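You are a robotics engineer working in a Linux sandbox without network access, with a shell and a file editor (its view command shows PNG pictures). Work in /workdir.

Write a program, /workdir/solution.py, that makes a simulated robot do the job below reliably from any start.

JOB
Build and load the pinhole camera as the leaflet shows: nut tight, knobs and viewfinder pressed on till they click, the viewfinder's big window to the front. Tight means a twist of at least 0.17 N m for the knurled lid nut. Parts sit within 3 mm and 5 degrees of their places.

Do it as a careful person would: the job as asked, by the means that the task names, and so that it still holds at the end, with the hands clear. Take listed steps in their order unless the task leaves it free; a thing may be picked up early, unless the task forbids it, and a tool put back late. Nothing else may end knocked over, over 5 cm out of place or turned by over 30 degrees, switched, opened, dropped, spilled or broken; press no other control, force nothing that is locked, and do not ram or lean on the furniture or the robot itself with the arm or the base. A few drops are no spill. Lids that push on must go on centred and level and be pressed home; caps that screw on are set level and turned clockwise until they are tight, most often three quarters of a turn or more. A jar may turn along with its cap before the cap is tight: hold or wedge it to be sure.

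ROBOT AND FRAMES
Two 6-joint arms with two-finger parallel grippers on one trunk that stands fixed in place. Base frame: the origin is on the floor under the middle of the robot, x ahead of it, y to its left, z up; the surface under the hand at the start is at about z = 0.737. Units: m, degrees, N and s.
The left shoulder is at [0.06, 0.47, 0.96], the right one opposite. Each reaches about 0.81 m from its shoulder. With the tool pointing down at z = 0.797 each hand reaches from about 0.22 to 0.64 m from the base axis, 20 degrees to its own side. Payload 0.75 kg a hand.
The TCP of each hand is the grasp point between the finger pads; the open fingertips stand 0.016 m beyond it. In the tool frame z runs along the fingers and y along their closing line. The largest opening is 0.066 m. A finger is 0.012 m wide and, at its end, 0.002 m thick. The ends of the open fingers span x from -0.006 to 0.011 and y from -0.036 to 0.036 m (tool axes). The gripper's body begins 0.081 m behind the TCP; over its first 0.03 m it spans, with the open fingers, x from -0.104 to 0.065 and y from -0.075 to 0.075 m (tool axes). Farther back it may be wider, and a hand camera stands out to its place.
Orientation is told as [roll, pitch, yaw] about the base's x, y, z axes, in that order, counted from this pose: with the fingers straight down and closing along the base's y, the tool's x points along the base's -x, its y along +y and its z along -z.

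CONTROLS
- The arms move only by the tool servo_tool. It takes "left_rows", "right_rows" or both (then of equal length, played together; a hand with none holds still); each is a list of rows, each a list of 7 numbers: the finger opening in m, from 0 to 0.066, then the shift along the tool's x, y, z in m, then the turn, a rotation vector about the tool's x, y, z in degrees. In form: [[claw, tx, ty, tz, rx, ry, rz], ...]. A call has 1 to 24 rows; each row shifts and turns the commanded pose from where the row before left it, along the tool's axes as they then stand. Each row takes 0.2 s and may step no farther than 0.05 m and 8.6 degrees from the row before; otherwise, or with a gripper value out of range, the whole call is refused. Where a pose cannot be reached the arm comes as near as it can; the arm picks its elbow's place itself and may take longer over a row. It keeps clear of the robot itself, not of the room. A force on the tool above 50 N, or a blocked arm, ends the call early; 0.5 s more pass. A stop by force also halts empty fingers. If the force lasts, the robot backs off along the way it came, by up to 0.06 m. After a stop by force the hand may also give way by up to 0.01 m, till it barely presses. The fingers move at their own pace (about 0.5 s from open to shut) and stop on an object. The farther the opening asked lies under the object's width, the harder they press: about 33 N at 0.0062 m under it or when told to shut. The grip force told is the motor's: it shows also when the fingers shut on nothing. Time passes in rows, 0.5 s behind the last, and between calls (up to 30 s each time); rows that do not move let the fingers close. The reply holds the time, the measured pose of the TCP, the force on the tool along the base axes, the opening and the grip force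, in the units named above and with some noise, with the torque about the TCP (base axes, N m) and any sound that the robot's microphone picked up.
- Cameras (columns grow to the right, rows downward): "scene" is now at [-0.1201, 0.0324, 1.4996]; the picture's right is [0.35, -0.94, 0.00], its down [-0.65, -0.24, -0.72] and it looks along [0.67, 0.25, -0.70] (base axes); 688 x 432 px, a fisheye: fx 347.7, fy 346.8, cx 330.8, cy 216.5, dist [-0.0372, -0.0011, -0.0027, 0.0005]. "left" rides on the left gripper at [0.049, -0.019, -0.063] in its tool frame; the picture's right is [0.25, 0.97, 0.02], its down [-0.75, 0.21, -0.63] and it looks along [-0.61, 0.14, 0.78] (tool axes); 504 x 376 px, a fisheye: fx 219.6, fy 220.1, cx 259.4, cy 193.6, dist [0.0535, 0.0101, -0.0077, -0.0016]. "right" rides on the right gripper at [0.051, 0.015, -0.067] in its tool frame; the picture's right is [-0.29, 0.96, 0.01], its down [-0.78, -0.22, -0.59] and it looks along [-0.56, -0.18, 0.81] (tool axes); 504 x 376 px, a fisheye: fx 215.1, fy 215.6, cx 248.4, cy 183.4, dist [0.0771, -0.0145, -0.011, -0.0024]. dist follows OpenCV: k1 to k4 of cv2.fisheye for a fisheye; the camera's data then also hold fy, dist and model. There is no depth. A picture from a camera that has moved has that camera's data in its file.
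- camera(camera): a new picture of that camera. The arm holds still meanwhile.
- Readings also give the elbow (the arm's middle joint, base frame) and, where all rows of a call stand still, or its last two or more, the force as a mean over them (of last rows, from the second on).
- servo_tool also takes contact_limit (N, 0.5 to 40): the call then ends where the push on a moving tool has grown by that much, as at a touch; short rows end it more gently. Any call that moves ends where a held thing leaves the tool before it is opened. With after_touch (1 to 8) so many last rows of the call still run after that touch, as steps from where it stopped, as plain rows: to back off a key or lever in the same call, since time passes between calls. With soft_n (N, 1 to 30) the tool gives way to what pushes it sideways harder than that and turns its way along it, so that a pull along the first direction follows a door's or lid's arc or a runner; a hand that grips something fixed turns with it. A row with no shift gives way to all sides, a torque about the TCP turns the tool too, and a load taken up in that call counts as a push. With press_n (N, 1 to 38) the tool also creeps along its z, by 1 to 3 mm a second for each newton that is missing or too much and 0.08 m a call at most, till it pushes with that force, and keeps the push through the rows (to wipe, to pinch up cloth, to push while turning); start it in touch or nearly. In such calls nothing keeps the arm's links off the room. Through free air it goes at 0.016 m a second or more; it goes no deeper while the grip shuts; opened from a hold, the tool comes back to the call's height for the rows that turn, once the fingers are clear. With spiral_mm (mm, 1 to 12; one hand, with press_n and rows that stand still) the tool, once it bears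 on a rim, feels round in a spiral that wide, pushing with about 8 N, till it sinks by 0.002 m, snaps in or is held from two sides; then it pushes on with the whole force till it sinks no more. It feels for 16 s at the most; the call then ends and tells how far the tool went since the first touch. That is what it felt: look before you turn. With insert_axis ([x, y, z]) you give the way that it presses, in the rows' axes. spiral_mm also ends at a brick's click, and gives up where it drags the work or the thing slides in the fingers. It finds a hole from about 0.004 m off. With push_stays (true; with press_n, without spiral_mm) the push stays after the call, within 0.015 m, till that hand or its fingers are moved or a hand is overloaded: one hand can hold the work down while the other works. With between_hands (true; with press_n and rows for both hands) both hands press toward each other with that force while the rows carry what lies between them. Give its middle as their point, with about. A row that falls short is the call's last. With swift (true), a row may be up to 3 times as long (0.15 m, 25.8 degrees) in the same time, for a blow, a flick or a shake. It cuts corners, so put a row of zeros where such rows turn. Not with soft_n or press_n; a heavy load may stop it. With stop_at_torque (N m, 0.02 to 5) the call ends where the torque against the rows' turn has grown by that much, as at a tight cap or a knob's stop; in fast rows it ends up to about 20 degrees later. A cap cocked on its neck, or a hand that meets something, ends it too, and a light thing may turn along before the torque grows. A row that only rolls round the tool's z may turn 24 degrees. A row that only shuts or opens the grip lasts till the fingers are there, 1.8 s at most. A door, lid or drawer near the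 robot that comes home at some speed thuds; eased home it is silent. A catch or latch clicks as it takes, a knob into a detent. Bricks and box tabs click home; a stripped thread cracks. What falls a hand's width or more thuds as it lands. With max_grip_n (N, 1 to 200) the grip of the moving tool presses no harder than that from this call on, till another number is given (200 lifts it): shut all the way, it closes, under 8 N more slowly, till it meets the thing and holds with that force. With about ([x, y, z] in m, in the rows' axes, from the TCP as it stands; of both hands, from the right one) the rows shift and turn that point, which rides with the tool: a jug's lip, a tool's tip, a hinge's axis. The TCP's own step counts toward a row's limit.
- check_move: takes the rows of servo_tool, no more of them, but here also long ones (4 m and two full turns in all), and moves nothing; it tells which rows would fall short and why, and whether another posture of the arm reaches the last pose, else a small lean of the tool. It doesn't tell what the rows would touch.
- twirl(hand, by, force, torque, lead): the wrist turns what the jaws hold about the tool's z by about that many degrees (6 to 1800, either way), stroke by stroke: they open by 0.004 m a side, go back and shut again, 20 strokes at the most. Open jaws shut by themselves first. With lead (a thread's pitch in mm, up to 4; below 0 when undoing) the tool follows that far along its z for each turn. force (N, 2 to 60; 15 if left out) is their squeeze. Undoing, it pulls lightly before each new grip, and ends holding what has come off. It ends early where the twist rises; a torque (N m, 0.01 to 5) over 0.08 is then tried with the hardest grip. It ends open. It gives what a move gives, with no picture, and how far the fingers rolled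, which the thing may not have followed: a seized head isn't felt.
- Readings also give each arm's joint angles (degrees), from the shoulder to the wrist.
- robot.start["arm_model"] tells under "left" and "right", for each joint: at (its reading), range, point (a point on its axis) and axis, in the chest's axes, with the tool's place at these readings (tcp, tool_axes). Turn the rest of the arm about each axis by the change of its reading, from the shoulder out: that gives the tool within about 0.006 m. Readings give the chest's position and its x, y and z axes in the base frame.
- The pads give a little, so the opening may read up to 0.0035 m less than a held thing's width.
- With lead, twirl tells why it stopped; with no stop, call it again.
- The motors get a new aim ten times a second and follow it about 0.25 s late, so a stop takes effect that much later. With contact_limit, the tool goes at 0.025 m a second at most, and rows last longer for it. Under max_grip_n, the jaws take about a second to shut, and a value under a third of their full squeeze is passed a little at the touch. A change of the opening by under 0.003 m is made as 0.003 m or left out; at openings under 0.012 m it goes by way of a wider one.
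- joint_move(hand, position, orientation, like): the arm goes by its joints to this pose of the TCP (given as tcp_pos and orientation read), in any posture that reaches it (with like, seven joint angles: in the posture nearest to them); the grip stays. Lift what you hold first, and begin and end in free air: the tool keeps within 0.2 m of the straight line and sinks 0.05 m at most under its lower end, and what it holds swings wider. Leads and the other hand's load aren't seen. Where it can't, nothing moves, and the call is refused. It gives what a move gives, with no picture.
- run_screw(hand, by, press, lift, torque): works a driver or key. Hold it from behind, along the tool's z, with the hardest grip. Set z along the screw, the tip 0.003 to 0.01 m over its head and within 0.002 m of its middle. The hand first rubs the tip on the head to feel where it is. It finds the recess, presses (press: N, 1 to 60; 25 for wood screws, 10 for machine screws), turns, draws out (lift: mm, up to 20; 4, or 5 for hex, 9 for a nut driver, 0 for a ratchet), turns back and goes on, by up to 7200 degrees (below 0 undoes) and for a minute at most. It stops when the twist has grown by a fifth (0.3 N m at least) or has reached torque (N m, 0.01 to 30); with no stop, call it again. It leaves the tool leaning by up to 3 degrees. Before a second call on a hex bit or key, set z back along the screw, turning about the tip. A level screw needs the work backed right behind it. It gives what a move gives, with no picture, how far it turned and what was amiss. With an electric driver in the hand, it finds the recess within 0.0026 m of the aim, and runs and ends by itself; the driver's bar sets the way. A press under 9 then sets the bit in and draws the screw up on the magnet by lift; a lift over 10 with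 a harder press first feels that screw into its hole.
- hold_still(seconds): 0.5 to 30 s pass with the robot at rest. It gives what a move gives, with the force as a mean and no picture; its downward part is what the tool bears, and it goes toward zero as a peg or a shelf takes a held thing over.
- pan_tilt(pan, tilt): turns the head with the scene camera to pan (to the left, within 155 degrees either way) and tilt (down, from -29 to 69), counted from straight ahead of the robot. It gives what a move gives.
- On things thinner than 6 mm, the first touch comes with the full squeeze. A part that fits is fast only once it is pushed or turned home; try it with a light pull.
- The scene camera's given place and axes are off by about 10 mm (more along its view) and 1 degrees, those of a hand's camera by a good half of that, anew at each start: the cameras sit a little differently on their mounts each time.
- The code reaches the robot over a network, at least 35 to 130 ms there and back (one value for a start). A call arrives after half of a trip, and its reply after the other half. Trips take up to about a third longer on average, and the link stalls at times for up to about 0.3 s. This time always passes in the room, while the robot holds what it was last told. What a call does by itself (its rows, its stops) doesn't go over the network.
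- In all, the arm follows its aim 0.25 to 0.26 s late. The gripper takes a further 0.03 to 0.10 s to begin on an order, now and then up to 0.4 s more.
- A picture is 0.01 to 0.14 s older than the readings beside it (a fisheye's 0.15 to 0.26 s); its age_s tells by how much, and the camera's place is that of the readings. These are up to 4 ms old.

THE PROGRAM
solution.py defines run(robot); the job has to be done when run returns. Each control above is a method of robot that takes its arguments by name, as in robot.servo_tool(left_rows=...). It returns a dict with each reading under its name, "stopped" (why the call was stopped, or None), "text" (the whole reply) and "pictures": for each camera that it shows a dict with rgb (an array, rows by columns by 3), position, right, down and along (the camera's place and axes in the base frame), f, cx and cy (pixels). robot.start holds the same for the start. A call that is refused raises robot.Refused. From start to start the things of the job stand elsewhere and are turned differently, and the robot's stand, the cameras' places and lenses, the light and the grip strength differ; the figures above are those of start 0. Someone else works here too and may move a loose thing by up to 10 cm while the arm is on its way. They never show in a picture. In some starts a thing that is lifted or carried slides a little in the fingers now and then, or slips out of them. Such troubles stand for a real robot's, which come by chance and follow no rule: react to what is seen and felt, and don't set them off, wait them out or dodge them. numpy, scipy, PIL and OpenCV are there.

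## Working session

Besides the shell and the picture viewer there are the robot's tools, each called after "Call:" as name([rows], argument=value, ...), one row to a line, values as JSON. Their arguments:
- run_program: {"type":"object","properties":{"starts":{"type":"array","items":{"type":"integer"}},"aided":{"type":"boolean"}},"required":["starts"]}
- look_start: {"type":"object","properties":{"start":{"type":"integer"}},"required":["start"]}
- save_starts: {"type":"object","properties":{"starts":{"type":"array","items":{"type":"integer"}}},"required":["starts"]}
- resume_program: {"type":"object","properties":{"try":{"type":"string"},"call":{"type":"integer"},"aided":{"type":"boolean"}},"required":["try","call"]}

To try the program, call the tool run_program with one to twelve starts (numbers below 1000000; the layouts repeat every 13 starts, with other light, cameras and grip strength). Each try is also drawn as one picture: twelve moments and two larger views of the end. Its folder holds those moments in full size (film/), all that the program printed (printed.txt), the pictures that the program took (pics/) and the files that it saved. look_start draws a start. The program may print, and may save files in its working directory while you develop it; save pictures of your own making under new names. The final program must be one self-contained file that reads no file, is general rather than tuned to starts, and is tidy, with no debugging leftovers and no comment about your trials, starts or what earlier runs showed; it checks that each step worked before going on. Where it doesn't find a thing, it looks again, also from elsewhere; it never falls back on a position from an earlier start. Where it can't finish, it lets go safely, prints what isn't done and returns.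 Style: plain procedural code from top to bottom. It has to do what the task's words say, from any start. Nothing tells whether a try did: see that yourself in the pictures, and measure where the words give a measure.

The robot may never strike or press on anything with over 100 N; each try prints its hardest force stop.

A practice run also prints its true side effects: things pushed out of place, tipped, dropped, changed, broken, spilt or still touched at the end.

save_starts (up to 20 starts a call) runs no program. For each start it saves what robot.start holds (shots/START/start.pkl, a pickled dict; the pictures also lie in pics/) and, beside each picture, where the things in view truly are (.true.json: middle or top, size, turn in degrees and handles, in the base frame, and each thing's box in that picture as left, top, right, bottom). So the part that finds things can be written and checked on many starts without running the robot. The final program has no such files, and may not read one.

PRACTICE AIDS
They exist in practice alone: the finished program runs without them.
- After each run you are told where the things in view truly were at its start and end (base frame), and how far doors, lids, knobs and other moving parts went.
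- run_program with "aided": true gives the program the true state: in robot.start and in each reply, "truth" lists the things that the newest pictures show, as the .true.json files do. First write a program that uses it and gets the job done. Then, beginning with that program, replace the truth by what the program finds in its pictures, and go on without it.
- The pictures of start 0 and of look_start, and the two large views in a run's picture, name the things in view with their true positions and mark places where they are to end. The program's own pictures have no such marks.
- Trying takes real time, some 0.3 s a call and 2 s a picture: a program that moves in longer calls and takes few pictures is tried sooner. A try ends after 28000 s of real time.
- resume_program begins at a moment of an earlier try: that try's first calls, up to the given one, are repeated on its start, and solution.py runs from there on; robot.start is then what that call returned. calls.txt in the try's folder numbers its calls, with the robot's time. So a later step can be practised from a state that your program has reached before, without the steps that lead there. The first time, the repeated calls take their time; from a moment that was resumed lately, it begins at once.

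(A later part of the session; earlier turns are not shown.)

```bash
cd /workdir && cat src/a_geom.py src/b_shapes.py
```

```text
import cv2
import numpy as np
from scipy import ndimage
from scipy.optimize import least_squares, linear_sum_assignment
from scipy.spatial.distance import cdist
from scipy.spatial.transform import Rotation

MM = 0.001
DEG = np.pi / 180
X, Y, Z = np.eye(3)
HANDS = ("left", "right")
OTHER = {"left": "right", "right": "left"}


# ---------------------------------------------------------------- poses (4 x 4 matrices)

def unit(v):
    v = np.asarray(v, float)
    return v / np.maximum(np.linalg.norm(v, axis=-1, keepdims=True), 1e-12)


def length(v):
    return float(np.linalg.norm(v))


def shift(x, y=None, z=None):
    pose = np.eye(4)
    pose[:3, 3] = x if y is None else (x, y, z)
    return pose


def turn(vector):
    pose = np.eye(4)
    pose[:3, :3] = cv2.Rodrigues(np.array(vector, float))[0]
    return pose


def frame(x_axis, y_axis, z_axis, origin):
    pose = np.eye(4)
    pose[:3] = np.column_stack([x_axis, y_axis, z_axis, origin])
    return pose


def inv(pose):
    back = np.eye(4)
    back[:3, :3] = pose[:3, :3].T
    back[:3, 3] = -pose[:3, :3].T @ pose[:3, 3]
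    return back


def apply(pose, points):
    return np.asarray(points) @ pose[:3, :3].T + pose[:3, 3]


def moved(pose, step):
    """The pose shifted by step[:3] and turned about its own origin by step[3:], in outer axes."""
    new = turn(step[3:]) @ pose
    new[:3, 3] = pose[:3, 3] + step[:3]
    return new


def gap(pose, goal):
    """The step that takes pose to goal."""
    spin = Rotation.from_matrix(goal[:3, :3] @ pose[:3, :3].T).as_rotvec()
    return np.concatenate([goal[:3, 3] - pose[:3, 3], spin])


def angle_between(a, b):
    return float(np.arccos(np.clip(unit(a) @ unit(b), -1, 1)))


def heading(v):
    return float(np.arctan2(v[1], v[0]))


def wrap(angle):
    return (angle + np.pi) % (2 * np.pi) - np.pi


# ---------------------------------------------------------------- the kit's shapes, in mm at nominal size

PAINTS = {                      # colour relative to the table top
    "table": (0.92, 0.92, 0.92), "wood": (0.44, 0.32, 0.23), "hollow": (0.06, 0.04, 0.02), "brass": (0.6, 0.43, 0.12),
    "pale": (0.73, 0.6, 0.47), "steel": (0.25, 0.24, 0.24), "black": (0.18, 0.18, 0.18), "yellow": (0.79, 0.62, 0.14),
    "green": (0.25, 0.4, 0.29), "red": (0.5, 0.19, 0.17), "beech": (0.86, 0.71, 0.53), "oak": (0.68, 0.54, 0.37),
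    "chrome": (0.7, 0.7, 0.7), "polished": (0.55, 0.38, 0.1), "shade": (0.26, 0.18, 0.08),
}
COLOURS = np.array(list(PAINTS.values()))
MIRRORS = [list(PAINTS).index(paint) for paint in ("chrome", "polished")]
EDGE_NOISE = 0.35               # pixels
TOP = 72.0                      # the body's rim
LID = 8.0                       # the lid's thickness


def box(x0, x1, y0, y1, z0, z1, paint):
    return [(None, (x0, y0, z0), (x1, y1, z1), paint)]


def rod(x, y, radius, z0, z1, paint):
    return [(2, (x - radius, y - radius, z0), (x + radius, y + radius, z1), paint)]


def boss(z, radius, y0, y1, paint):
    return [(1, (-radius, y0, z - radius), (radius, y1, z + radius), paint)]


def opening(x0, x1, y0, y1, paint="hollow", layer=1):
    return box(x0, x1, y0, y1, TOP - 1, TOP + 0.02 * layer, paint)


def lid_hole(x, y, radius):
    return rod(x, y, radius, -0.02, LID + 0.02, "shade")


def mirrored(solids):
    return solids + [(axis, (-hi[0], *lo[1:]), (-lo[0], *hi[1:]), paint) for axis, lo, hi, paint in solids]


REEL_ENDS = rod(0, 0, 12.45, 0, 2, "black") + rod(0, 0, 12.45, 60, 62, "black") + rod(0, 0, 5.3, 61, 62.02, "hollow")
SOLIDS = {
    "body": box(-75, 75, -28, 28, 1.4, TOP, "wood") + opening(-33, 33, -22.9, -7.15) + opening(-33, 33, 2.15, 23)
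    + rod(0, -2.5, 2.9, TOP, 90.1, "brass") + box(31, 65.4, -28.3, -27, 15.4, 27.4, "brass")
    + mirrored(opening(42.6, 69.67, -7.5, 19.5) + opening(32, 42, 15.15, 23) + opening(41, 43, 15.15, 19.5)
               + opening(32, 35.56, 7.55, 11.47) + rod(56.35, -18.2, 1.8, TOP, 77.7, "brass")
               + opening(15.5, 19.1, -22.9, -17, "steel", 2) + opening(12.45, 16, -20.05, -17, "steel", 2)
               + box(14.1, 18, -35.8, -28, 16.1, 62.2, "pale") + box(10.6, 15, -35.8, -33.1, 16.1, 62.2, "pale")),
    "film": REEL_ENDS + rod(0, 0, 11.7, 2, 60, "yellow") + rod(0, 0, 11.8, 21.5, 40.5, "green"),
    "spool": REEL_ENDS + rod(0, 0, 6.4, 2, 60, "black"),
    "mask": mirrored(box(28.4, 35, -1.5, 1.5, 0, 64, "black")) + box(-35, 35, -1.5, 1.5, 60.5, 64, "black")
    + box(-35, 35, -1.5, 1.5, 0, 3.5, "black"),
    "plate": box(-15, 15, -0.8, 0.8, 0, 64, "brass") + boss(32, 5.8, -1, 1, "black"),
    "shutter": box(-13, 13, -2, 2, 0, 68, "red") + boss(51.6, 3.8, -7, -2, "brass"),
    "lid": box(-75, 75, -28, 28, 0, LID, "beech") + rod(-29, 0, 3.3, LID, 13, "brass") + lid_hole(0, -2.55, 3.2)
    + mirrored(lid_hole(56, 5.85, 3.5) + lid_hole(56, -18.1, 2.55)),
    "nut": rod(0, 0, 10.85, 0, 11, "polished") + rod(0, 0, 3.2, -0.02, 11.02, "hollow"),
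    "knob": rod(0, 0, 3.2, 0, 15, "chrome") + rod(0, 0, 7, 15, 17.7, "black") + rod(0, 0, 10.85, 17.7, 28, "black"),
    "finder": box(-8.85, 8.85, -13, 13, 7.7, 21, "chrome") + box(-8.8, 8.8, -12.9, 12.9, 0, 7.7, "chrome")
    + box(-7.5, 7.5, -13.2, -12, 8.8, 19.3, "black") + boss(13.8, 3.1, 12, 13.2, "black"),
    "slide holder": box(-45, 45, -62, 62, 0, 16, "oak"),
    "knob holder": box(-42, 42, -18, 18, 0, 18, "oak"),
}
SOLIDS["second knob"] = SOLIDS["knob"]


def make_shape(solids, scale):
    """Solids in metres (boxes, and rods along an axis), with points along all their edges."""
    solids = [(axis, np.array(lo) * scale * MM, np.array(hi) * scale * MM, list(PAINTS).index(p)) for axis, lo, hi, p in solids]
    lows, highs = np.array([s[1] for s in solids]), np.array([s[2] for s in solids])
    low, high = lows.min(0), highs.max(0)
    spacing = float(np.clip(length(high - low) / 80, 0.8 * MM, 2 * MM))
    points, ways = [], []
    for axis, lo, hi, _ in solids:
        if axis is not None:
            along, radius = np.eye(3)[axis], (hi[0] - lo[0]) / 2
            a = np.linspace(0, 2 * np.pi, max(12, int(2 * np.pi * radius / spacing)), endpoint=False)[:, None]
            out = np.cos(a) * X + np.sin(a) * np.cross(along, X)
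            for sign in (-1, 1):
                points.append((lo + hi + sign * along * (hi - lo)) / 2 + radius * out)
                ways.append(np.cross(along, out))
            continue
        for k in range(3):
            count = int(np.ceil((hi[k] - lo[k]) / spacing))
            for first in (lo, hi):
                for second in (lo, hi):
                    p = np.zeros((count, 3))
                    p[:, k] = lo[k] + (np.arange(count) + 0.5) / count * (hi[k] - lo[k])
                    p[:, k - 1], p[:, k - 2] = first[k - 1], second[k - 2]
                    points.append(p)
                    ways.append(np.tile(np.eye(3)[k], (count, 1)))
    return {"solids": solids, "low": low, "high": high, "middle": (low + high) / 2, "radius": length(high - low) / 2 + MM,
            "centres": (lows + highs) / 2, "halves": (highs - lows) / 2, "round": np.array([s[0] == 2 for s in solids]),
            "spacing": spacing, "edge_points": np.vstack(points), "edge_ways": np.vstack(ways)}
```

```bash
cd /workdir && cat src/c_vision.py src/d_arm.py
```

```text
# ---------------------------------------------------------------- cameras and ray casting

def project(view, points):
    """Pixels of points in a fisheye view."""
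    p = apply(inv(view["pose"]), points)
    off = np.hypot(p[..., 0], p[..., 1]) + 1e-12
    angle = np.arctan2(off, p[..., 2])
    bent = angle * np.polyval([*view["dist"][::-1], 1], np.minimum(angle, 1.4) ** 2) / off
    return np.stack([view["cx"] + view["f"] * bent * p[..., 0], view["cy"] + view["fy"] * bent * p[..., 1]], -1)


def rays(view, pixels):
    """Directions in which the pixels of a view look."""
    pixels = np.asarray(pixels, float)
    x = (pixels[..., 0] - view["cx"]) / view["f"]
    y = (pixels[..., 1] - view["cy"]) / view["fy"]
    bent = np.hypot(x, y) + 1e-12
    table = np.linspace(0, 1.4, 300)
    angle = np.interp(bent, table * np.polyval([*view["dist"][::-1], 1], table ** 2), table)
    side = np.sin(angle) / bent
    return np.stack([x * side, y * side, np.cos(angle)], -1) @ view["pose"][:3, :3].T


def on_level(view, pixels, height):
    """Where the pixels' rays meet a level plane."""
    eye, way = view["pose"][:3, 3], rays(view, pixels)
    return eye + way * ((height - eye[2]) / np.minimum(way[..., 2:], -1e-3))


def sample(image, pixels):
    pixels = np.asarray(pixels, np.float32)
    flat = pixels.ndim == 2
    values = cv2.remap(image, pixels[None] if flat else pixels, None, cv2.INTER_LINEAR, borderMode=cv2.BORDER_CONSTANT)
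    return values[0] if flat else values


def cast(shape, eye, ways):
    """Distance and paint of the first solid of a shape that each ray meets (inf and -1 for none)."""
    depth = np.full(len(ways), np.inf)
    paint = np.full(len(ways), -1)
    w = np.where(np.abs(ways) < 1e-9, 1e-9, ways).T.copy()
    for axis, low, high, colour in shape["solids"]:
        near, far = -np.inf, np.inf
        for k in range(3) if axis is None else [axis]:
            a, b = (low[k] - eye[k]) / w[k], (high[k] - eye[k]) / w[k]
            near, far = np.maximum(near, np.minimum(a, b)), np.minimum(far, np.maximum(a, b))
        if axis is not None:
            e, k = eye - (low + high) / 2, 3 - axis
            flat = w[0] ** 2 + w[k] ** 2
            middle = -(e[0] * w[0] + e[k] * w[k]) / flat
            square = middle ** 2 - (e[0] ** 2 + e[k] ** 2 - (high[0] - low[0]) ** 2 / 4) / flat
            half = np.where(square > 0, np.sqrt(np.abs(square)), -1.0)
            near, far = np.maximum(near, middle - half), np.minimum(far, middle + half)
        hit = (near < far) & (near > 0) & (near < depth)
        depth[hit], paint[hit] = near[hit], colour
    return depth, paint


def cast_all(view, placed, pixels):
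    """Distance, paint and number of the nearest of several (shape, pose) pairs at each pixel."""
    eye, ways = view["pose"][:3, 3], rays(view, pixels)
    depth = np.full(len(ways), np.inf)
    paint = np.zeros(len(ways), int)
    owner = np.full(len(ways), -1)
    for number, (shape, pose) in enumerate(placed):
        middle = apply(pose, shape["middle"]) - eye
        close = np.flatnonzero(middle @ middle - (ways @ middle) ** 2 < shape["radius"] ** 2)
        if len(close):
            d, p = cast(shape, apply(inv(pose), eye), ways[close] @ pose[:3, :3])
            nearer = d < depth[close]
            depth[close[nearer]], paint[close[nearer]], owner[close[nearer]] = d[nearer], p[nearer], number
    return depth, paint, owner


# ---------------------------------------------------------------- fitting a shape to the edges in a picture

def outline(view, shape, pose, others):
    """The edge points of a shape that should show in a view: points, picture normals, colour steps (zero for any)."""
    eye = apply(inv(pose), view["pose"][:3, 3])
    points, along = [shape["edge_points"]], [shape["edge_ways"]]
    for axis, low, high, _ in shape["solids"]:
        centre, radius = (low[:2] + high[:2]) / 2, (high[0] - low[0]) / 2
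        away = length(eye[:2] - centre)
        heights = np.arange(low[2] + shape["spacing"] / 2, high[2], shape["spacing"])
        if axis == 2 and away > radius and len(heights):
            for sign in (-1, 1):
                a = heading(eye[:2] - centre) + sign * np.arccos(radius / away)
                points.append(np.append(centre + radius * np.array([np.cos(a), np.sin(a)]), 0) + heights[:, None] * Z)
                along.append(np.tile(Z, (len(heights), 1)))
    points, along = np.vstack(points), np.vstack(along)
    pixels = project(view, apply(pose, points))
    normals = unit(project(view, apply(pose, points + 1e-4 * along)) - pixels)[:, ::-1] * (1, -1)
    fingers = ndimage.map_coordinates(view["fingers"], pixels.T[::-1], order=0, cval=np.inf)
    free = (sample(view["free"], pixels) > 0.99) & (fingers > np.linalg.norm(points - eye, axis=1) + 3 * MM)
    points, pixels, normals = points[free], pixels[free], normals[free]
    n = len(points)
    probes = np.vstack([pixels + k * normals for k in (-0.02, 0.02, -1.3, 1.3)])
    depth, paint, _ = (a.reshape(4, n) for a in cast_all(view, [(shape, pose), *others], probes))
    own = np.abs(depth[:2].min(0) - np.linalg.norm(points - eye, axis=1)) < 0.7 * MM
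    step = COLOURS[paint[1]] - COLOURS[paint[0]]
    unknown = np.isin(paint[:2], MIRRORS).any(0) & (np.linalg.norm(step, axis=1) < 0.7) | np.isfinite(fingers[free])
    unknown |= ((paint[:2] == 0).sum(0) == 1) & ~in_work_area(on_level(view, pixels, view["table"]))
    shows = own & (unknown | (np.linalg.norm(step, axis=1) > 0.12)) & (paint[0] == paint[2]) & (paint[1] == paint[3])
    return points[shows], normals[shows], np.where(unknown[:, None], 0, step)[shows]


def edge_peaks(view, pixels, normals, steps, reach):
    """Along each normal, the places (in pixels) and strengths of colour steps like the expected one."""
    offsets = np.arange(-reach - 1.5, reach + 1.75, 0.5)
    path = pixels[:, None] + offsets[:, None] * normals[:, None]
    sideways = (normals[:, ::-1] * (1, -1))[:, None]
    colour = sum(sample(view["image"], path + k * sideways) for k in (-1.2, 0, 1.2)) / 3
    slope = colour[:, 4:] + colour[:, 3:-1] - colour[:, 1:-3] - colour[:, :-4]
    size, whole = np.linalg.norm(steps, axis=1)[:, None], np.linalg.norm(slope, axis=2) + 1e-6
    match = np.where(size > 0, np.einsum("nkc,nc->nk", slope, steps) / np.maximum(size, 1e-6), whole)
    alike = np.clip(match / whole, 0, 1)[:, 1:-1]
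    before, here, after = match[:, :-2], match[:, 1:-1], match[:, 2:]
    peak = (here > before) & (here >= after) & (sample(view["free"], path)[:, 3:-3] > 0.99)
    place = offsets[3:-3] + np.clip(0.25 * (after - before) / np.maximum(2 * here - before - after, 1e-9), -0.25, 0.25)
    strength = np.clip(np.where(size > 0, (here - 0.04) / (0.6 * size + 1e-6), (here - 0.07) / 0.2), 0, 1) * alike ** 2 * peak
    best = np.argsort(-strength, axis=1)[:, :4]
    return np.take_along_axis(place, best, 1), np.take_along_axis(strength, best, 1)


def measure_edges(view, shape, pose, others, reach):
    """For each point of the outline: the edges near it, their strengths, and how it moves with the pose."""
    points, normals, steps = outline(view, shape, pose, others)
    if not len(points):
        return np.zeros((0, 4)), np.zeros((0, 4)), np.zeros((0, 6))
    world = apply(pose, points)
    pixels = project(view, world)
    pull = np.column_stack([np.sum((project(view, world + 1e-5 * e) - pixels) * normals, 1) / 1e-5 for e in (X, Y, Z)])
    return *edge_peaks(view, pixels, normals, steps, reach), np.hstack([pull, np.cross(world - pose[:3, 3], pull)])


def fit_edges(views, shape, pose, freedom, others=(), reaches=(8, 4, 2), centre=None):
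    """Fit a shape's pose to views. The columns of freedom are the steps (one sigma each) it may take from centre.

    Gives the pose, the share of the outline that was found, and the information matrix of the fit."""
    centre = pose if centre is None else centre
    amount = np.linalg.lstsq(freedom, gap(centre, pose), rcond=None)[0]
    found = {"pose": pose, "share": 0.0, "count": 0, "information": np.zeros((6, 6))}
    for reach in reaches:
        place, strength, full = (np.vstack(a) for a in zip(*(measure_edges(v, shape, pose, others, reach) for v in views)))
        if len(place) < 12:
            return {**found, "share": 0.0}
        slopes = full @ freedom
        worth = min(1.0, 150 / len(place)) / EDGE_NOISE ** 2
        change = np.zeros(len(amount))
        for width in reach * np.array([0.8, 0.6, 0.45, 0.35, 0.3, 0.3]):
            miss = place - (slopes @ change)[:, None]
            vote = strength * np.exp(-0.5 * (miss / width) ** 2)
            total = vote.sum(1)
            target = (vote * place).sum(1) / (total + 1e-9)
            weight = total / (total + 0.3) * worth / max(1.0, width) ** 2
            normal_matrix = slopes.T @ (slopes * weight[:, None]) + np.eye(len(amount))
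            change = np.linalg.solve(normal_matrix, slopes.T @ (weight * target) - amount)
        amount = amount + change
        pose = moved(centre, freedom @ amount)
        miss = place - (slopes @ change)[:, None]
        hit = (np.minimum(2.5 * strength, 1) * np.exp(-0.5 * (miss / (0.8 if len(views) == 1 else 1.2)) ** 2)).max(1)
        found = {"pose": pose, "share": float(hit.mean()), "count": len(place), "information": full.T @ (full * weight[:, None])}
    return found
# ---------------------------------------------------------------- the arms' kinematics

SIDE = {"left": -1, "right": 1}
SHOULDER = {"left": np.array([0.06, 0.47, 0.96]), "right": np.array([0.06, -0.47, 0.96])}
UPPER_ARM = np.array([0.05955, 0, 0.3])
FOREARM = 0.3
WRIST = 0.1997
LOWEST = np.array([-100, -60, 27, -168, 12, -168]) * DEG
HIGHEST = np.array([100, 66, 150, 168, 120, 168]) * DEG
SAG = np.array([0, 1.5, 0.3, 0, 0, 0]) * DEG              # how far a joint rests from its aim, at half a metre's reach
PLAY = np.array([0.17, 1.1, 0.4, 0.17, 0.17, 0.15]) * DEG   # how far its aim must lead before it moves
STIFFNESS = np.array([120, 150, 250, 60, 60, 20.0])         # N m per radian


def arm_frames(hand, q):
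    """Pose of each joint and of the tool, and the joints' axes."""
    s = SIDE[hand]
    steps = ((SHOULDER[hand], s * Z, q[0]), (0 * X, Y, q[1]), (UPPER_ARM, Y, q[2] - np.pi / 2),
             (FOREARM * X, s * X, q[3]), (0 * X, Y, q[4]), (0 * X, s * X, q[5]), (WRIST * X, Y, np.pi / 2))
    pose, poses, axes = np.eye(4), [], []
    for link, axis, angle in steps:
        joint = turn(axis * angle)
        joint[:3, 3] = link
        pose = pose @ joint
        poses.append(pose)
        axes.append(pose[:3, :3] @ axis)
    return poses, np.array(axes[:6])


def arm_pose(hand, q):
    return arm_frames(hand, q)[0][-1]


def arm_jacobian(hand, q, point=(0, 0, 0)):
    """Motion of a point of the tool (given in tool axes) and the tool's turn, per joint."""
    poses, axes = arm_frames(hand, q)
    levers = apply(poses[-1], point) - np.array([p[:3, 3] for p in poses[:6]])
    return np.vstack([np.cross(axes, levers).T, axes.T])


def arm_angles(hand, pose):
    """Joint angles for a tool pose, or None beyond the arm's length."""
    wrist = pose[:3, 3] - WRIST * pose[:3, 2] - SHOULDER[hand]
    far, upper = length(wrist), length(UPPER_ARM)
    if not 0.1 < far < upper + FOREARM:
        return None
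    from_up = np.arccos(wrist[2] / far)
    shoulder = from_up - np.arccos((upper ** 2 + far ** 2 - FOREARM ** 2) / (2 * upper * far)) - np.arctan2(*UPPER_ARM[::2])
    forearm = from_up + np.arccos((FOREARM ** 2 + far ** 2 - upper ** 2) / (2 * FOREARM * far))
    m = (turn(Z * heading(wrist)) @ turn(Y * (forearm - np.pi / 2))).T @ pose @ turn(-Y * np.pi / 2)
    s = SIDE[hand]
    return np.array([s * heading(wrist), shoulder, forearm - shoulder, s * np.arctan2(m[1, 0], -m[2, 0]),
                     np.arccos(np.clip(m[0, 0], -1, 1)), s * np.arctan2(m[0, 1], m[0, 2])])


def angles_for(job, hand, pose, slack=0.0):
    """The joint readings that put the real tool at a pose, or None. slack widens the joints' ranges."""
    q = arm_angles(hand, pose)
    if q is None:
        return None
    q = wrap(q - job[hand]["offsets"])
    return q if np.all(q > LOWEST - slack) and np.all(q < HIGHEST + slack) else None


def tool_pose(job, hand, q=None):
    """Where the tool really is, by the calibrated arm."""
    return arm_pose(hand, (job[hand]["q"] if q is None else q) + job[hand]["offsets"])


# ---------------------------------------------------------------- moving soft joints with friction

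def read_pose(reading, hand):
    pose = shift(reading[hand + "_tcp_pos"])
    pose[:3, :3] = Rotation.from_euler("xyz", reading[hand + "_orientation"], degrees=True).as_matrix() * (-1, 1, -1)
    return pose


def take_reading(job, reading):
    """Keep a reply's joint angles (refined by the finer TCP reading), openings, motor torques and sounds."""
    job["reading"] = reading
    for hand in HANDS:
        arm = job[hand]
        q = np.delete(reading[hand + "_joint angles"], 2) * DEG
        weights = 1 / np.repeat([0.05 * MM, 0.03 * DEG], 3)
        slopes = arm_jacobian(hand, q) * weights[:, None]
        miss = gap(arm_pose(hand, q), read_pose(reading, hand)) * weights
        arm["q"] = q + np.linalg.solve(slopes.T @ slopes + np.eye(6) / (0.05 * DEG) ** 2, slopes.T @ miss)
        arm["width"] = reading[hand + "_grip_width"]
        arm["torques"] = arm_jacobian(hand, arm["q"], -WRIST * Z)[:3].T @ reading.get(hand + "_mean force", reading[hand + "_force"])
    job["sounds"] += [reading["heard"]] if "heard" in reading else []
    return reading


def load_share(hand, q):
    """Sag and friction of the shoulder grow with the arm's reach."""
    share = np.ones(6)
    share[1] = length(apply(arm_pose(hand, q), -0.13 * Z)[:2] - SHOULDER[hand][:2]) / 0.5
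    return share


def find_aim(job, hand):
    """After the robot has set its own aim, work out from the motor torques where that lies."""
    arm = job[hand]
    take_reading(job, job["robot"].servo_tool(**{hand + "_rows": [[arm["claw"], 0, 0, 0, 0, 0, 0]] * 5}))
    lead = arm["lead"] * load_share(hand, arm["q"])
    lead[1:3] -= (arm["torques"][1:3] - (0.8, 0)) / STIFFNESS[1:3]
    arm["aim_q"] = arm["q"] + lead
    arm["aim"] = arm_pose(hand, arm["aim_q"])


def send(job, hand, aims, pace=0.04, **options):
    """Lead the arm's aim through joint angles. Gives False if the call was cut short."""
    arm = job[hand]
    steps = []
    aim, last = arm["aim"], arm["aim_q"]
    for goal in aims:
        pieces = [arm_pose(hand, q) for q in np.linspace(last, goal, 7)]
        speed = 6 * np.abs([gap(a, b) for a, b in zip(pieces, pieces[1:])])
        count = max(np.linalg.norm(speed[:, :3], axis=1).max() / pace, np.linalg.norm(speed[:, 3:], axis=1).max() / (8 * DEG))
        for q in np.linspace(last, goal, int(count) + 2)[1:]:
            row = gap(np.eye(4), inv(aim) @ arm_pose(hand, q)) * (count > 0)
            row = np.concatenate([row[:3].round(4), (row[3:] / DEG).round(2)])
            aim = aim @ shift(row[:3]) @ turn(row[3:] * DEG)
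            steps.append(([float(arm["claw"]), *row.tolist()], aim, q))
        last = goal
    for first in range(0, len(steps), 24):
        chunk = steps[first:first + 24]
        reply = take_reading(job, job["robot"].servo_tool(**{hand + "_rows": [s[0] for s in chunk]}, **options))
        _, arm["aim"], arm["aim_q"] = chunk[-1]
        if reply["stopped"] or "out of reach" in reply["text"]:
            find_aim(job, hand)
            return False
    return True


def drive(job, hand, path, pace=0.04, joints=np.ones(6, bool), learn=True):
    """Take some joints through a path, leading their aims by sag and friction, and learn these. The others keep their aims."""
    arm = job[hand]
    before = last = arm["q"]
    aims, way = [], arm["way"] * ~joints
    for q in path:
        moving = joints & (np.abs(q - last) > 0.03 * DEG)
        way, last = np.where(moving, np.sign(q - last), way), np.where(moving, q, last)
        lead = (arm["lead"] + way * arm["play"]) * load_share(hand, q)
        if len(path) > 1 and not aims:
            aims.append(np.where(joints, before + lead, arm["aim_q"]))
        aims.append(np.where(joints, q + lead, arm["aim_q"]))
    if not send(job, hand, aims + [aims[-1]] * 3, pace):
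        return False
    if learn:
        driven = joints & (way != 0)
        stuck = way * (arm["q"] - before) < 0.02 * DEG
        miss = (np.clip((last - arm["q"]) / load_share(hand, last), -0.8 * DEG, 0.8 * DEG) + stuck * way * 0.02 * DEG) * driven
        turned_round = (way != arm["way"]) & (np.abs(last - before) > 0.6 * DEG)
        widening = np.clip(arm["play"] + 0.15 * miss * way * turned_round, 0.4 * PLAY, 1.6 * PLAY) - arm["play"]
        arm["play"] = arm["play"] + widening
        arm["lead"] = arm["lead"] + 0.8 * miss - widening * way
    arm["way"] = way
    return True


def pause(job, hand, rows=1):
    return send(job, hand, [job[hand]["aim_q"]] * rows)


def set_claw(job, hand, opening, **options):
    job[hand]["claw"] = float(np.clip(opening, 0, OPEN))
    return send(job, hand, [job[hand]["aim_q"]] * 2, **options)


def glide(job, hand, goal, pace=0.02, learn=True):
    """Move the tool along a straight line."""
    start = tool_pose(job, hand)
    step = gap(start, goal)
    count = int(max(length(step[:3]) / 0.02, length(step[3:]) / (7 * DEG))) + 2
    path = [angles_for(job, hand, moved(start, step * k / count), 5 * DEG) for k in range(1, count + 1)]
    path = [q for q in path if q is not None]
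    return bool(path) and drive(job, hand, path, pace, learn=learn)


def landing(job, hand, goal, point):
    """For a point of the tool: its height over its goal, its miss if the shoulder alone lowered it, and its motion per joint."""
    miss = gap(tool_pose(job, hand) @ shift(point), goal @ shift(point))
    slopes = arm_jacobian(hand, job[hand]["q"] + job[hand]["offsets"], point)
    return -miss[2], miss - slopes[:, 1] * miss[2] / slopes[2, 1], slopes


def wrist_step(slopes, miss):
    """The step of the wrist's joints and the shoulder that makes up a miss in place and heading."""
    step = np.zeros(6)
    step[[1, 3, 4, 5]] = np.linalg.lstsq(slopes[np.ix_([0, 1, 2, 5], [1, 3, 4, 5])], miss[[0, 1, 2, 5]], rcond=0.01)[0]
    return step


def settle(job, hand, goal, point, within, over=0.0, leeway=1.5 * MM, tries=10):
    """Nudge the joints, last those of the wrist alone, till a point of the tool hangs at a height over where goal has it."""
    for attempt in range(tries + 1):
        height, miss, slopes = landing(job, hand, goal, point)
        step = wrist_step(slopes, miss)
        askew = length((miss - slopes @ step)[3:]) > 0.7 * DEG + 8 * within
        level = abs(height - over) < leeway and (over == 0 or job[hand]["way"][1] > 0)
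        lift = over - height if over == 0 else over + 1.5 * leeway - height if height < over - 0.5 * leeway else min(over - height, -MM)
        if length(miss[:2]) < within and abs(miss[5]) < 0.1 * DEG + 10 * within and level and not askew:
            return True
        if askew:
            step = np.linalg.solve(slopes.T @ slopes + 1e-6 * np.eye(6), slopes.T @ miss)
        step[1] = (step[1] + lift / slopes[2, 1]) * (askew or not level)
        least = np.append(np.array([0.6 * MM] * 3 + [0.5 * within] * 2) / np.linalg.norm(slopes[:3, :5], axis=0), 0.2 * DEG)
        step = np.clip(0.85 * step, -4 * DEG, 4 * DEG) * (np.abs(step) > least)
        if attempt == tries or not drive(job, hand, [job[hand]["q"] + step], joints=step != 0):
            break
    return False


def sink(job, hand, depth):
    """Lower the tool with the shoulder alone. Where something stops it, it bears on that with half a newton per mm left."""
    arm = job[hand]
    step = np.eye(6)[1] * -depth / arm_jacobian(hand, arm["q"] + arm["offsets"])[2, 1]
    return drive(job, hand, [arm["q"] + step], 0.004, step != 0, False)
```

```bash
cd /workdir && cat src/e_look.py src/f_space.py
```

```text
# ---------------------------------------------------------------- taking pictures

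OPEN = 0.066
FINGER_TIP = np.array([(-1.3, 0, 15.4), (8.5, 0, 15.4), (8.5, 2.0, 15.4), (-1.3, 2.0, 15.4)]) * MM   # y from the pad outwards
FINGER_ROOT = np.array([(-28.4, 7.6, -60), (23.7, 7.6, -60), (23.7, 35.2, -60), (-28.4, 35.2, -60)]) * MM
KNUCKLE = np.array([(-30, 7, -110), (30, 36, -34)]) * MM
FINGER_EDGES = np.array([((-1.9, 0.17, 13.69), (-21.23, 5.58, -40)), ((0.2, 0, 15.45), (7.0, 0, 15.45)),
                         ((8.73, 2.5, 14.29), (15.65, 17.57, -20))]) * MM
WORK_AREA = np.array([(0.24, -0.62), (0.86, 0.62)])


def pixel_grid(image, step=1):
    return np.dstack(np.meshgrid(np.arange(0, image.shape[1], step), np.arange(0, image.shape[0], step)))


def in_work_area(points):
    return np.all((points[..., :2] > WORK_AREA[0]) & (points[..., :2] < WORK_AREA[1]), -1)


def finger_depth(view, mount, width):
    """How far away a hand's fingers are at each pixel (inf beside them), for a camera at a pose in the tool's frame."""
    ways = rays({**view, "pose": mount}, pixel_grid(view["rgb"], 2) + 0.5).astype(np.float32)
    depth = np.full(ways.shape[:2], np.inf)
    wedge = [(unit(np.cross(FINGER_ROOT[k] - FINGER_ROOT[k - 1], FINGER_TIP[k] - FINGER_ROOT[k])), FINGER_TIP[k]) for k in range(4)]
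    wedge += [(Z, FINGER_TIP[0]), (-Z, FINGER_ROOT[0])]
    knuckle = [(sign * axis, corner) for sign, corner in zip((-1, 1), KNUCKLE) for axis in (X, Y, Z)]
    knuckle[-1] = (unit((1, 0, 0.62)), np.array([16, 0, -20]) * MM)
    knuckle.append((unit((-1, 0, 1.1)), np.array([16, 0, -20]) * MM))
    for side in ((1, 1, 1), (1, -1, 1)):
        eye = mount[:3, 3] * side - Y * width / 2
        for faces in (wedge, knuckle):
            near, far = np.full(depth.shape, 6 * MM), np.full(depth.shape, 1.0)
            for normal, point in faces:
                speed = ways @ (normal * side) + 1e-9
                meets = ((point - eye) @ normal + 0.3 * MM) / speed
                near, far = np.where(speed < 0, np.maximum(near, meets), near), np.where(speed > 0, np.minimum(far, meets), far)
            depth = np.where(near < far, np.minimum(near, depth), depth)
    return ndimage.minimum_filter(np.kron(depth, np.ones((2, 2))), 3)[:len(view["rgb"]), :view["rgb"].shape[1]]


def make_view(job, camera, picture):
    """A picture with its camera's best known pose, in colours relative to the table, and its usable pixels."""
    view = {key: picture[key] for key in ("f", "fy", "cx", "cy", "dist", "rgb")}
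    axes = Rotation.from_matrix(np.column_stack([picture["right"], picture["down"], picture["along"]])).as_matrix()
    view.update(camera=camera, table=job["table"], told=frame(*axes.T, picture["position"]))
    rgb = view["rgb"].astype(np.float32)
    free = np.zeros(rgb.shape[:2], bool)
    free[2:-2, 2:-2] = True
    free &= np.linalg.norm(pixel_grid(rgb) - np.array(rgb.shape[1::-1]) / 2, axis=2) < rgb.shape[1] / 2 - 5
    view["fingers"] = np.full(free.shape, np.inf)
    if camera == "scene":
        view["pose"] = view["told"] @ job["scene_error"]
    else:
        arm = job[camera]
        view.update(q=arm["q"], width=arm["width"], pose=view["told"])
        if arm["fingers_seen"]:
            view["pose"] = tool_pose(job, camera) @ arm["mount"]
            free &= np.isinf(finger_depth(view, arm["mount"], arm["width"]))
            view["fingers"] = finger_depth(view, inv(tool_pose(job, OTHER[camera])) @ view["pose"], job[OTHER[camera]]["width"])
    table = in_work_area(on_level(view, pixel_grid(rgb, 4), job["table"])) & free[::4, ::4]
    colours = rgb[::4, ::4][table if table.sum() > 300 else free[::4, ::4]]
    brightness = colours.min(1)
    white = np.median(colours[brightness >= 0.8 * np.percentile(brightness, 93)], 0)
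    view.update(image=rgb / np.maximum(white, 10), free=free.astype(np.float32))
    return view


def snap(job, camera):
    return make_view(job, camera, job["robot"].camera(camera=camera)["pictures"][camera])


# ---------------------------------------------------------------- calibration

def fit_fingers(view, mount):
    """The hand camera's pose on the tool, from the outline of the open fingers. Also gives the share found."""
    counts = (40, 8, 40)
    points = np.vstack([np.linspace(a, b, n) for (a, b), n in zip(FINGER_EDGES, counts)]) + Y * view["width"] / 2
    along = np.repeat(unit(FINGER_EDGES[:, 1] - FINGER_EDGES[:, 0]), counts, axis=0)
    inside = np.tile((0, view["width"] / 2 + 6 * MM, -5 * MM), (len(points), 1))
    points, along, inside = (np.vstack([a, a * (1, -1, 1)]) for a in (points, along, inside))
    spread = np.array([8 * MM, 8 * MM, 14 * MM, 0.4 * DEG, 0.4 * DEG, 0.4 * DEG])

    def seen_from(change):
        return {**view, "pose": mount @ moved(np.eye(4), change * spread)}

    def pixels_and_normals(change):
        trial = seen_from(change)
        pixels = project(trial, points)
        normals = unit(project(trial, points + 1e-4 * along) - pixels)[:, ::-1] * (1, -1)
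        return pixels, normals * np.sign(np.sum((pixels - project(trial, inside)) * normals, 1))[:, None]

    results = []
    for guess in np.random.default_rng(0).normal(size=(80, 3)) * np.linspace(0, 1.3, 80)[:, None]:
        change = np.append(guess, np.zeros(3))
        for reach in (40, 25, 12, 6, 3):
            pixels, normals = pixels_and_normals(change)
            place, strength = edge_peaks(view, pixels, normals, np.full((len(points), 3), 1.6), reach)
            pick = np.argmax(strength * np.exp(-(place / reach) ** 2), 1)
            place, strength = (a[np.arange(len(points)), pick] for a in (place, strength))
            goal = pixels + normals * place[:, None]
            change = least_squares(lambda c: np.append(np.sum((project(seen_from(c), points) - goal) * normals, 1) * strength, c / 2),
                                   change, loss="soft_l1", f_scale=reach / 8, max_nfev=10).x
        results.append((float(np.mean((np.abs(place) < 0.7) & (strength > 0.2))), seen_from(change)["pose"]))
        if results[-1][0] > 0.68:
            break
    return max(results, key=lambda result: result[0])


def note_body(job, view, found):
    """Keep a sighting of the body for the calibration."""
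    to_camera = np.kron(np.eye(2), view["pose"][:3, :3].T)
    seen = inv(view["pose"]) @ found["pose"]
    swing = np.eye(6)
    swing[:3, 3:] = np.cross(np.eye(3), seen[:3, 3]).T
    doubt = to_camera @ np.linalg.inv(found["information"] + np.eye(6)) @ to_camera.T
    doubt += swing @ np.diag(np.repeat([0.25 * MM, 0.06 * DEG], 3) ** 2) @ swing.T
    job["sightings"].append({"hand": view["camera"], "q": view["q"], "seen": seen, "scale": job["scale"],
                             "stand": job["stand"], "weights": np.linalg.cholesky(np.linalg.inv(doubt)).T})


def calibrate(job):
    """Fit the joints' offsets, the cameras' mounts, the kit's size and the table's height to all sightings of the body."""
    stands = sorted({s["stand"] for s in job["sightings"]})
    spread = np.concatenate([np.tile([*np.array([2, 0.6, 0.6, 4, 3, 4]) * DEG, *[0.5 * MM] * 3, *[0.2 * DEG] * 3], 2), [0.06, 0.03]])
    start = []
    for stand in stands:
        s = [s for s in job["sightings"] if s["stand"] == stand][-1]
        body = tool_pose(job, s["hand"], s["q"]) @ job[s["hand"]]["mount"] @ s["seen"]
        start += [body[0, 3], body[1, 3], heading(body[:, 0])]

    def unpack(x):
        values = x[:26] * spread
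        arms = {hand: (v[:6], moved(job[hand]["finger_mount"], v[6:])) for hand, v in zip(HANDS, values[:24].reshape(2, 12))}
        bodies = {stand: shift(v[0], v[1], TABLE + values[25]) @ turn(Z * v[2]) for stand, v in zip(stands, x[26:].reshape(-1, 3))}
        return arms, 1 + values[24], bodies

    def misfit(x):
        arms, scale, bodies = unpack(x)
        out = [x[:26]]
        for s in job["sightings"]:
            offsets, mount = arms[s["hand"]]
            expected = inv(arm_pose(s["hand"], s["q"] + offsets) @ mount) @ bodies[s["stand"]]
            expected[:3, 3] *= s["scale"] / scale
            out.append(s["weights"] @ gap(expected, s["seen"]))
        return np.concatenate(out)

    best = least_squares(misfit, np.concatenate([job["calibration"], start]), loss="soft_l1", f_scale=3, x_scale="jac", max_nfev=30)
    arms, scale, bodies = unpack(best.x)
    for hand in HANDS:
        job[hand]["offsets"], job[hand]["mount"] = arms[hand]
    job.update(calibration=best.x[:26], table=bodies[stands[-1]][2, 3])
    job["places"]["body"] = bodies[stands[-1]]
    set_scale(job, scale)
    return best.fun


def set_scale(job, scale):
    """Make all shapes at the kit's size; the body's includes the parts fitted on its outside."""
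    body = SOLIDS["body"] + [(axis, np.add(low, SEATS[name][0]), np.add(high, SEATS[name][0]), paint)
                             for name in job["fitted"] if name not in INSIDE for axis, low, high, paint in SOLIDS[name]]
    job.update(scale=scale, shapes={name: make_shape(solids, scale) for name, solids in {**SOLIDS, "body": body}.items()})


TABLE = 0.74


def new_job(robot):
    """Everything that the program knows about the robot and the kit."""
    job = {"robot": robot, "table": TABLE, "scene_error": np.eye(4), "calibration": np.zeros(26), "sightings": [],
           "stand": 0, "places": {}, "fitted": [], "sounds": [], "dice": np.random.default_rng(0)}
    set_scale(job, 1.0)
    for hand in HANDS:
        job[hand] = {"offsets": np.zeros(6), "mount": np.eye(4), "fingers_seen": False, "claw": OPEN, "holds": None,
                     "lead": -SAG, "play": PLAY, "way": np.zeros(6)}
    take_reading(job, robot.start)
    for hand in HANDS:
        view = make_view(job, hand, robot.start["pictures"][hand])
        mount = fit_fingers(view, inv(read_pose(robot.start, hand)) @ view["told"])[1]
        job[hand].update(mount=mount, finger_mount=mount, fingers_seen=True)
        find_aim(job, hand)
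    return job


# ---------------------------------------------------------------- keeping clear of things

def finger_skin():
    """Balls (x, y, z, radius) that cover one finger; y counts from its pad."""
    balls = []
    for back in np.array([0, 3, 7, 12, 18, 25, 35, 47, 60, 75.4]) * MM:
        corners = FINGER_TIP + (FINGER_ROOT - FINGER_TIP) * back / (75.4 * MM)
        corners[:, 0] = np.where(corners[:, 0] < 0, np.minimum(corners[:, 0], -6 * MM), np.maximum(corners[:, 0], 10 * MM))
        ring = np.vstack([corners, (corners + np.roll(corners, 1, 0)) / 2])
        balls += [(*point, 0.1 * back) for point in ring]
    return np.array(balls)


def ball_block(xs, ys, zs, radius):
    return np.array([(x, y, z, radius) for x in xs for y in ys for z in zs]) * MM


FINGER_SKIN = finger_skin()
HAND_SKIN = np.vstack([ball_block((-14, 14), range(-63, 64, 21), (-97, -122), 20),       # the fingers' rail
                       ball_block((-82, -50), (-10, 10), (-103, -132), 26),               # the block on its back
                       ball_block([45], (-12, 12), [-98], 22), ball_block([0], [0], (-160, -200), 48)])
PLATFORM = (0.2, 0.84)          # front and top of the plate that the arms stand on
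LEAFLET_FRONT = 0.77
JOINT_LEVERS = (0.6, 0.6, 0.4, 0.25, 0.25, 0.1)
PARKED = np.array([0, -35, 110, 0, 95, 0]) * DEG


def hand_skin(job, hand, width):
    fingers = FINGER_SKIN + (0, width / 2, 0, 0)
    return np.vstack([fingers, fingers * (1, -1, 1, 1), HAND_SKIN, np.append(job[hand]["mount"][:3, 3], 20 * MM)])


def part_skin(job, name, pose, radius=0.0):
    points = job["shapes"][name]["edge_points"]
    points = apply(pose, points[::len(points) // 150 + 1])
    return np.column_stack([points, np.full(len(points), radius)])


def carried(pose, balls):
    return np.column_stack([apply(pose, balls[:, :3]), balls[:, 3]])


def arm_skin(job, hand, q):
    """Balls that cover the forearm, the hand and what it holds."""
    arm = job[hand]
    poses, _ = arm_frames(hand, q + arm["offsets"])
    balls = [carried(poses[-1], hand_skin(job, hand, arm["width"]))]
    balls.append(np.column_stack([np.linspace(poses[2][:3, 3], poses[3][:3, 3], 7), np.full(7, 45 * MM)]))
    if arm["holds"]:
        balls.append(part_skin(job, arm["holds"], poses[-1] @ arm["held"]))
    return np.vstack(balls)


def distance_to(shape, pose, points):
    """Signed distance of points from a shape."""
    local = np.abs(apply(inv(pose), points)[:, None] - shape["centres"])
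    flat = np.stack([np.hypot(local[..., 0], local[..., 1]), 0 * local[..., 1], local[..., 2]], -1)
    beyond = np.where(shape["round"][:, None], flat, local) - shape["halves"]
    return (np.linalg.norm(np.maximum(beyond, 0), axis=2) + np.minimum(beyond.max(2), 0)).min(1)


def room_clearance(job, balls):
    x, z, radius = balls[:, 0], balls[:, 2], balls[:, 3]
    leaflet = np.maximum(LEAFLET_FRONT + 0.5 * (z - job["table"]) - x, np.abs(balls[:, 1]) - 0.22)
    return float((np.min([z - job["table"], np.maximum(x - PLATFORM[0], z - PLATFORM[1]), leaflet], 0) - radius).min())


def clearance(job, balls, ignore=()):
    """Least distance of balls from the things on the table, up to 4 cm."""
    least = 0.04
    for name, pose in job["places"].items():
        shape = job["shapes"][name]
        close = balls[np.linalg.norm(balls[:, :3] - apply(pose, shape["middle"]), axis=1) - balls[:, 3] < shape["radius"] + least]
        if name not in ignore and len(close):
            least = min(least, float((distance_to(shape, pose, close[:, :3]) - close[:, 3]).min()))
    return least


def arm_clearance(job, hand, q):
    """Least distance of an arm from the room, the things and the other arm."""
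    balls, other = arm_skin(job, hand, q), arm_skin(job, OTHER[hand], job[OTHER[hand]]["q"])
    other = other[other[:, 3] > MM]
    between = cdist(balls[:, :3], other[:, :3]) - balls[:, 3:] - other[:, 3]
    return min(room_clearance(job, balls), clearance(job, balls), float(between.min()))


def is_clear(job, hand, a, b, ends, wanted):
    """Whether the joints can go straight from a to b with the wanted room, or near the path's ends with what these have."""
    for q in job["dice"].permutation(np.linspace(a, b, int(np.abs(b - a) @ JOINT_LEVERS / 0.022) + 2)):
        if arm_clearance(job, hand, q) < min(wanted, *(room - 3 * MM + 3 * wanted * np.abs(q - end) @ JOINT_LEVERS for end, room in ends)):
            return False
    return True


def raised(job, hand, q, height):
    """The joint angles with the wrist lifted, and drawn in where the arm is too short, the tool keeping its direction."""
    pose = tool_pose(job, hand, q)
    inward = unit((SHOULDER[hand] - pose[:3, 3]) * (1, 1, 0))
    for pull in (0, 0.15, 0.3, 0.5):
        lifted = angles_for(job, hand, shift(height * (Z + pull * inward)) @ pose, 3 * DEG)
        if lifted is not None and np.abs(lifted - q).max() < 60 * DEG:
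            return lifted
    return q - np.array([0, 1.7 * height, 0, 0, 0, 0])


def withdrawn(job, hand, q, height, back, aside):
    """The joint angles with the hand drawn back toward its shoulder, lifted, and swung toward its own side."""
    pose = tool_pose(job, hand, q)
    nearer = angles_for(job, hand, shift(back * unit((SHOULDER[hand] + 0.2 * X - pose[:3, 3]) * (1, 1, 0))) @ pose, 3 * DEG)
    q = raised(job, hand, nearer if nearer is not None and np.abs(nearer - q).max() < 80 * DEG else q, height)
    return q - np.array([2 * aside, 0, 0, 0, 0, 0])


DETOURS = [(0.05, 0, 0), (0.1, 0, 0), (0.01, 0.06, 0), (0.01, 0, 0.05), (0.16, 0, 0), (0.05, 0.07, 0), (0.06, 0, 0.07),
           (0.03, 0.13, 0), (0.02, 0, 0.14), (0.1, 0.15, 0), (0.12, 0, 0.14), (0.06, 0.1, 0.15)]


def route(job, hand, goal):
    """A path to joint angles, higher or wider where the direct one passes close to something. None if all are blocked."""
    start = job[hand]["q"]
    ends = [(q, arm_clearance(job, hand, q)) for q in (start, goal)]
    for wanted in (0.035, 0.02, 0.008):
        if is_clear(job, hand, start, goal, ends, wanted):
            return [(start + goal) / 2, goal]
        corners = ([], [])
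        for detour in DETOURS:
            for side, end in enumerate((start, goal)):
                corner = withdrawn(job, hand, end, *detour)
                if is_clear(job, hand, end, corner, ends, wanted):
                    corners[side].append(corner)
                    for partner in corners[1 - side]:
                        first, second = (partner, corner) if side else (corner, partner)
                        if is_clear(job, hand, first, second, ends, wanted):
                            return [first] * 3 + [second] * 3 + [(second + 2 * goal) / 3, goal]
    note("  no path", hand)
    return None


def travel(job, hand, goal):
    path = None if goal is None else route(job, hand, goal)
    return path is not None and drive(job, hand, path)


def park(job, hand):
    return np.abs(job[hand]["q"] - PARKED).max() < 5 * DEG or travel(job, hand, PARKED)


# ---------------------------------------------------------------- choosing where to look from

def tool_axes(bearing, lean, spin):
    """The tool leaning from straight down toward a bearing, and spun about its own axis."""
    return turn(Z * bearing) @ turn(-Y * lean) @ turn(Z * spin) @ np.diag([-1.0, 1, -1, 1])


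def hidden_by_things(job, eye, point, ignore):
    way = unit(point - eye)[None]
    return any(cast(job["shapes"][name], apply(inv(pose), eye), way @ pose[:3, :3])[0][0] < length(point - eye)
               for name, pose in job["places"].items() if name not in ignore)


def look_poses(job, hand, point, distance, slope, bearing, ignore, room):
    """Free postures, best first, that show a point from about a distance, looking down at about a slope and along a bearing."""
    mount = job[hand]["mount"]
    sight = unit(np.array([0.0, 0, 0.06]) - mount[:3, 3])
    outward = heading(point - SHOULDER[hand])
    options = []
    for lean, side in [(0, 0)] + [(a, b) for a in (15, 30, 45, 60, 75) for b in range(-90, 91, 30 if a < 40 else 15)]:
        for spin in range(-160, 161, 20 if lean < 20 else 40):
            axes = tool_axes(outward + side * DEG, lean * DEG, spin * DEG)
            way = axes[:3, :3] @ sight
            cost = 2 * abs(np.arcsin(-way[2]) - slope) + 0.2 * lean * DEG
            cost += 0 if bearing is None else 2.5 * np.cos(slope) * abs(wrap(heading(way) - bearing))
            for farther in (0, 0.03, 0.07) if cost < 2.5 else ():
                eye = point - way * (distance + farther)
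                q = angles_for(job, hand, shift(eye - axes[:3, :3] @ mount[:3, 3]) @ axes)
                if q is not None:
                    options.append((cost + 9 * farther + 0.1 * np.abs(q - job[hand]["q"]).max(), q, eye))
    for _, q, eye in sorted(options, key=lambda option: option[0]):
        if not hidden_by_things(job, eye, point, ignore) and arm_clearance(job, hand, q) >= room:
            yield q


def look_at(job, hand, point, distance, slope=55 * DEG, bearing=None, ignore=(), room=0.02):
    """Take a picture of a point with a hand's camera. None if the hand gets nowhere near."""
    for _ in range(2):
        for _, q in zip(range(4), look_poses(job, hand, point, distance, slope, bearing, ignore, room)):
            if travel(job, hand, q):
                return snap(job, hand)
        park(job, hand)
    return None


def nearest_hand(point):
    return "left" if point[1] > 0 else "right"
```

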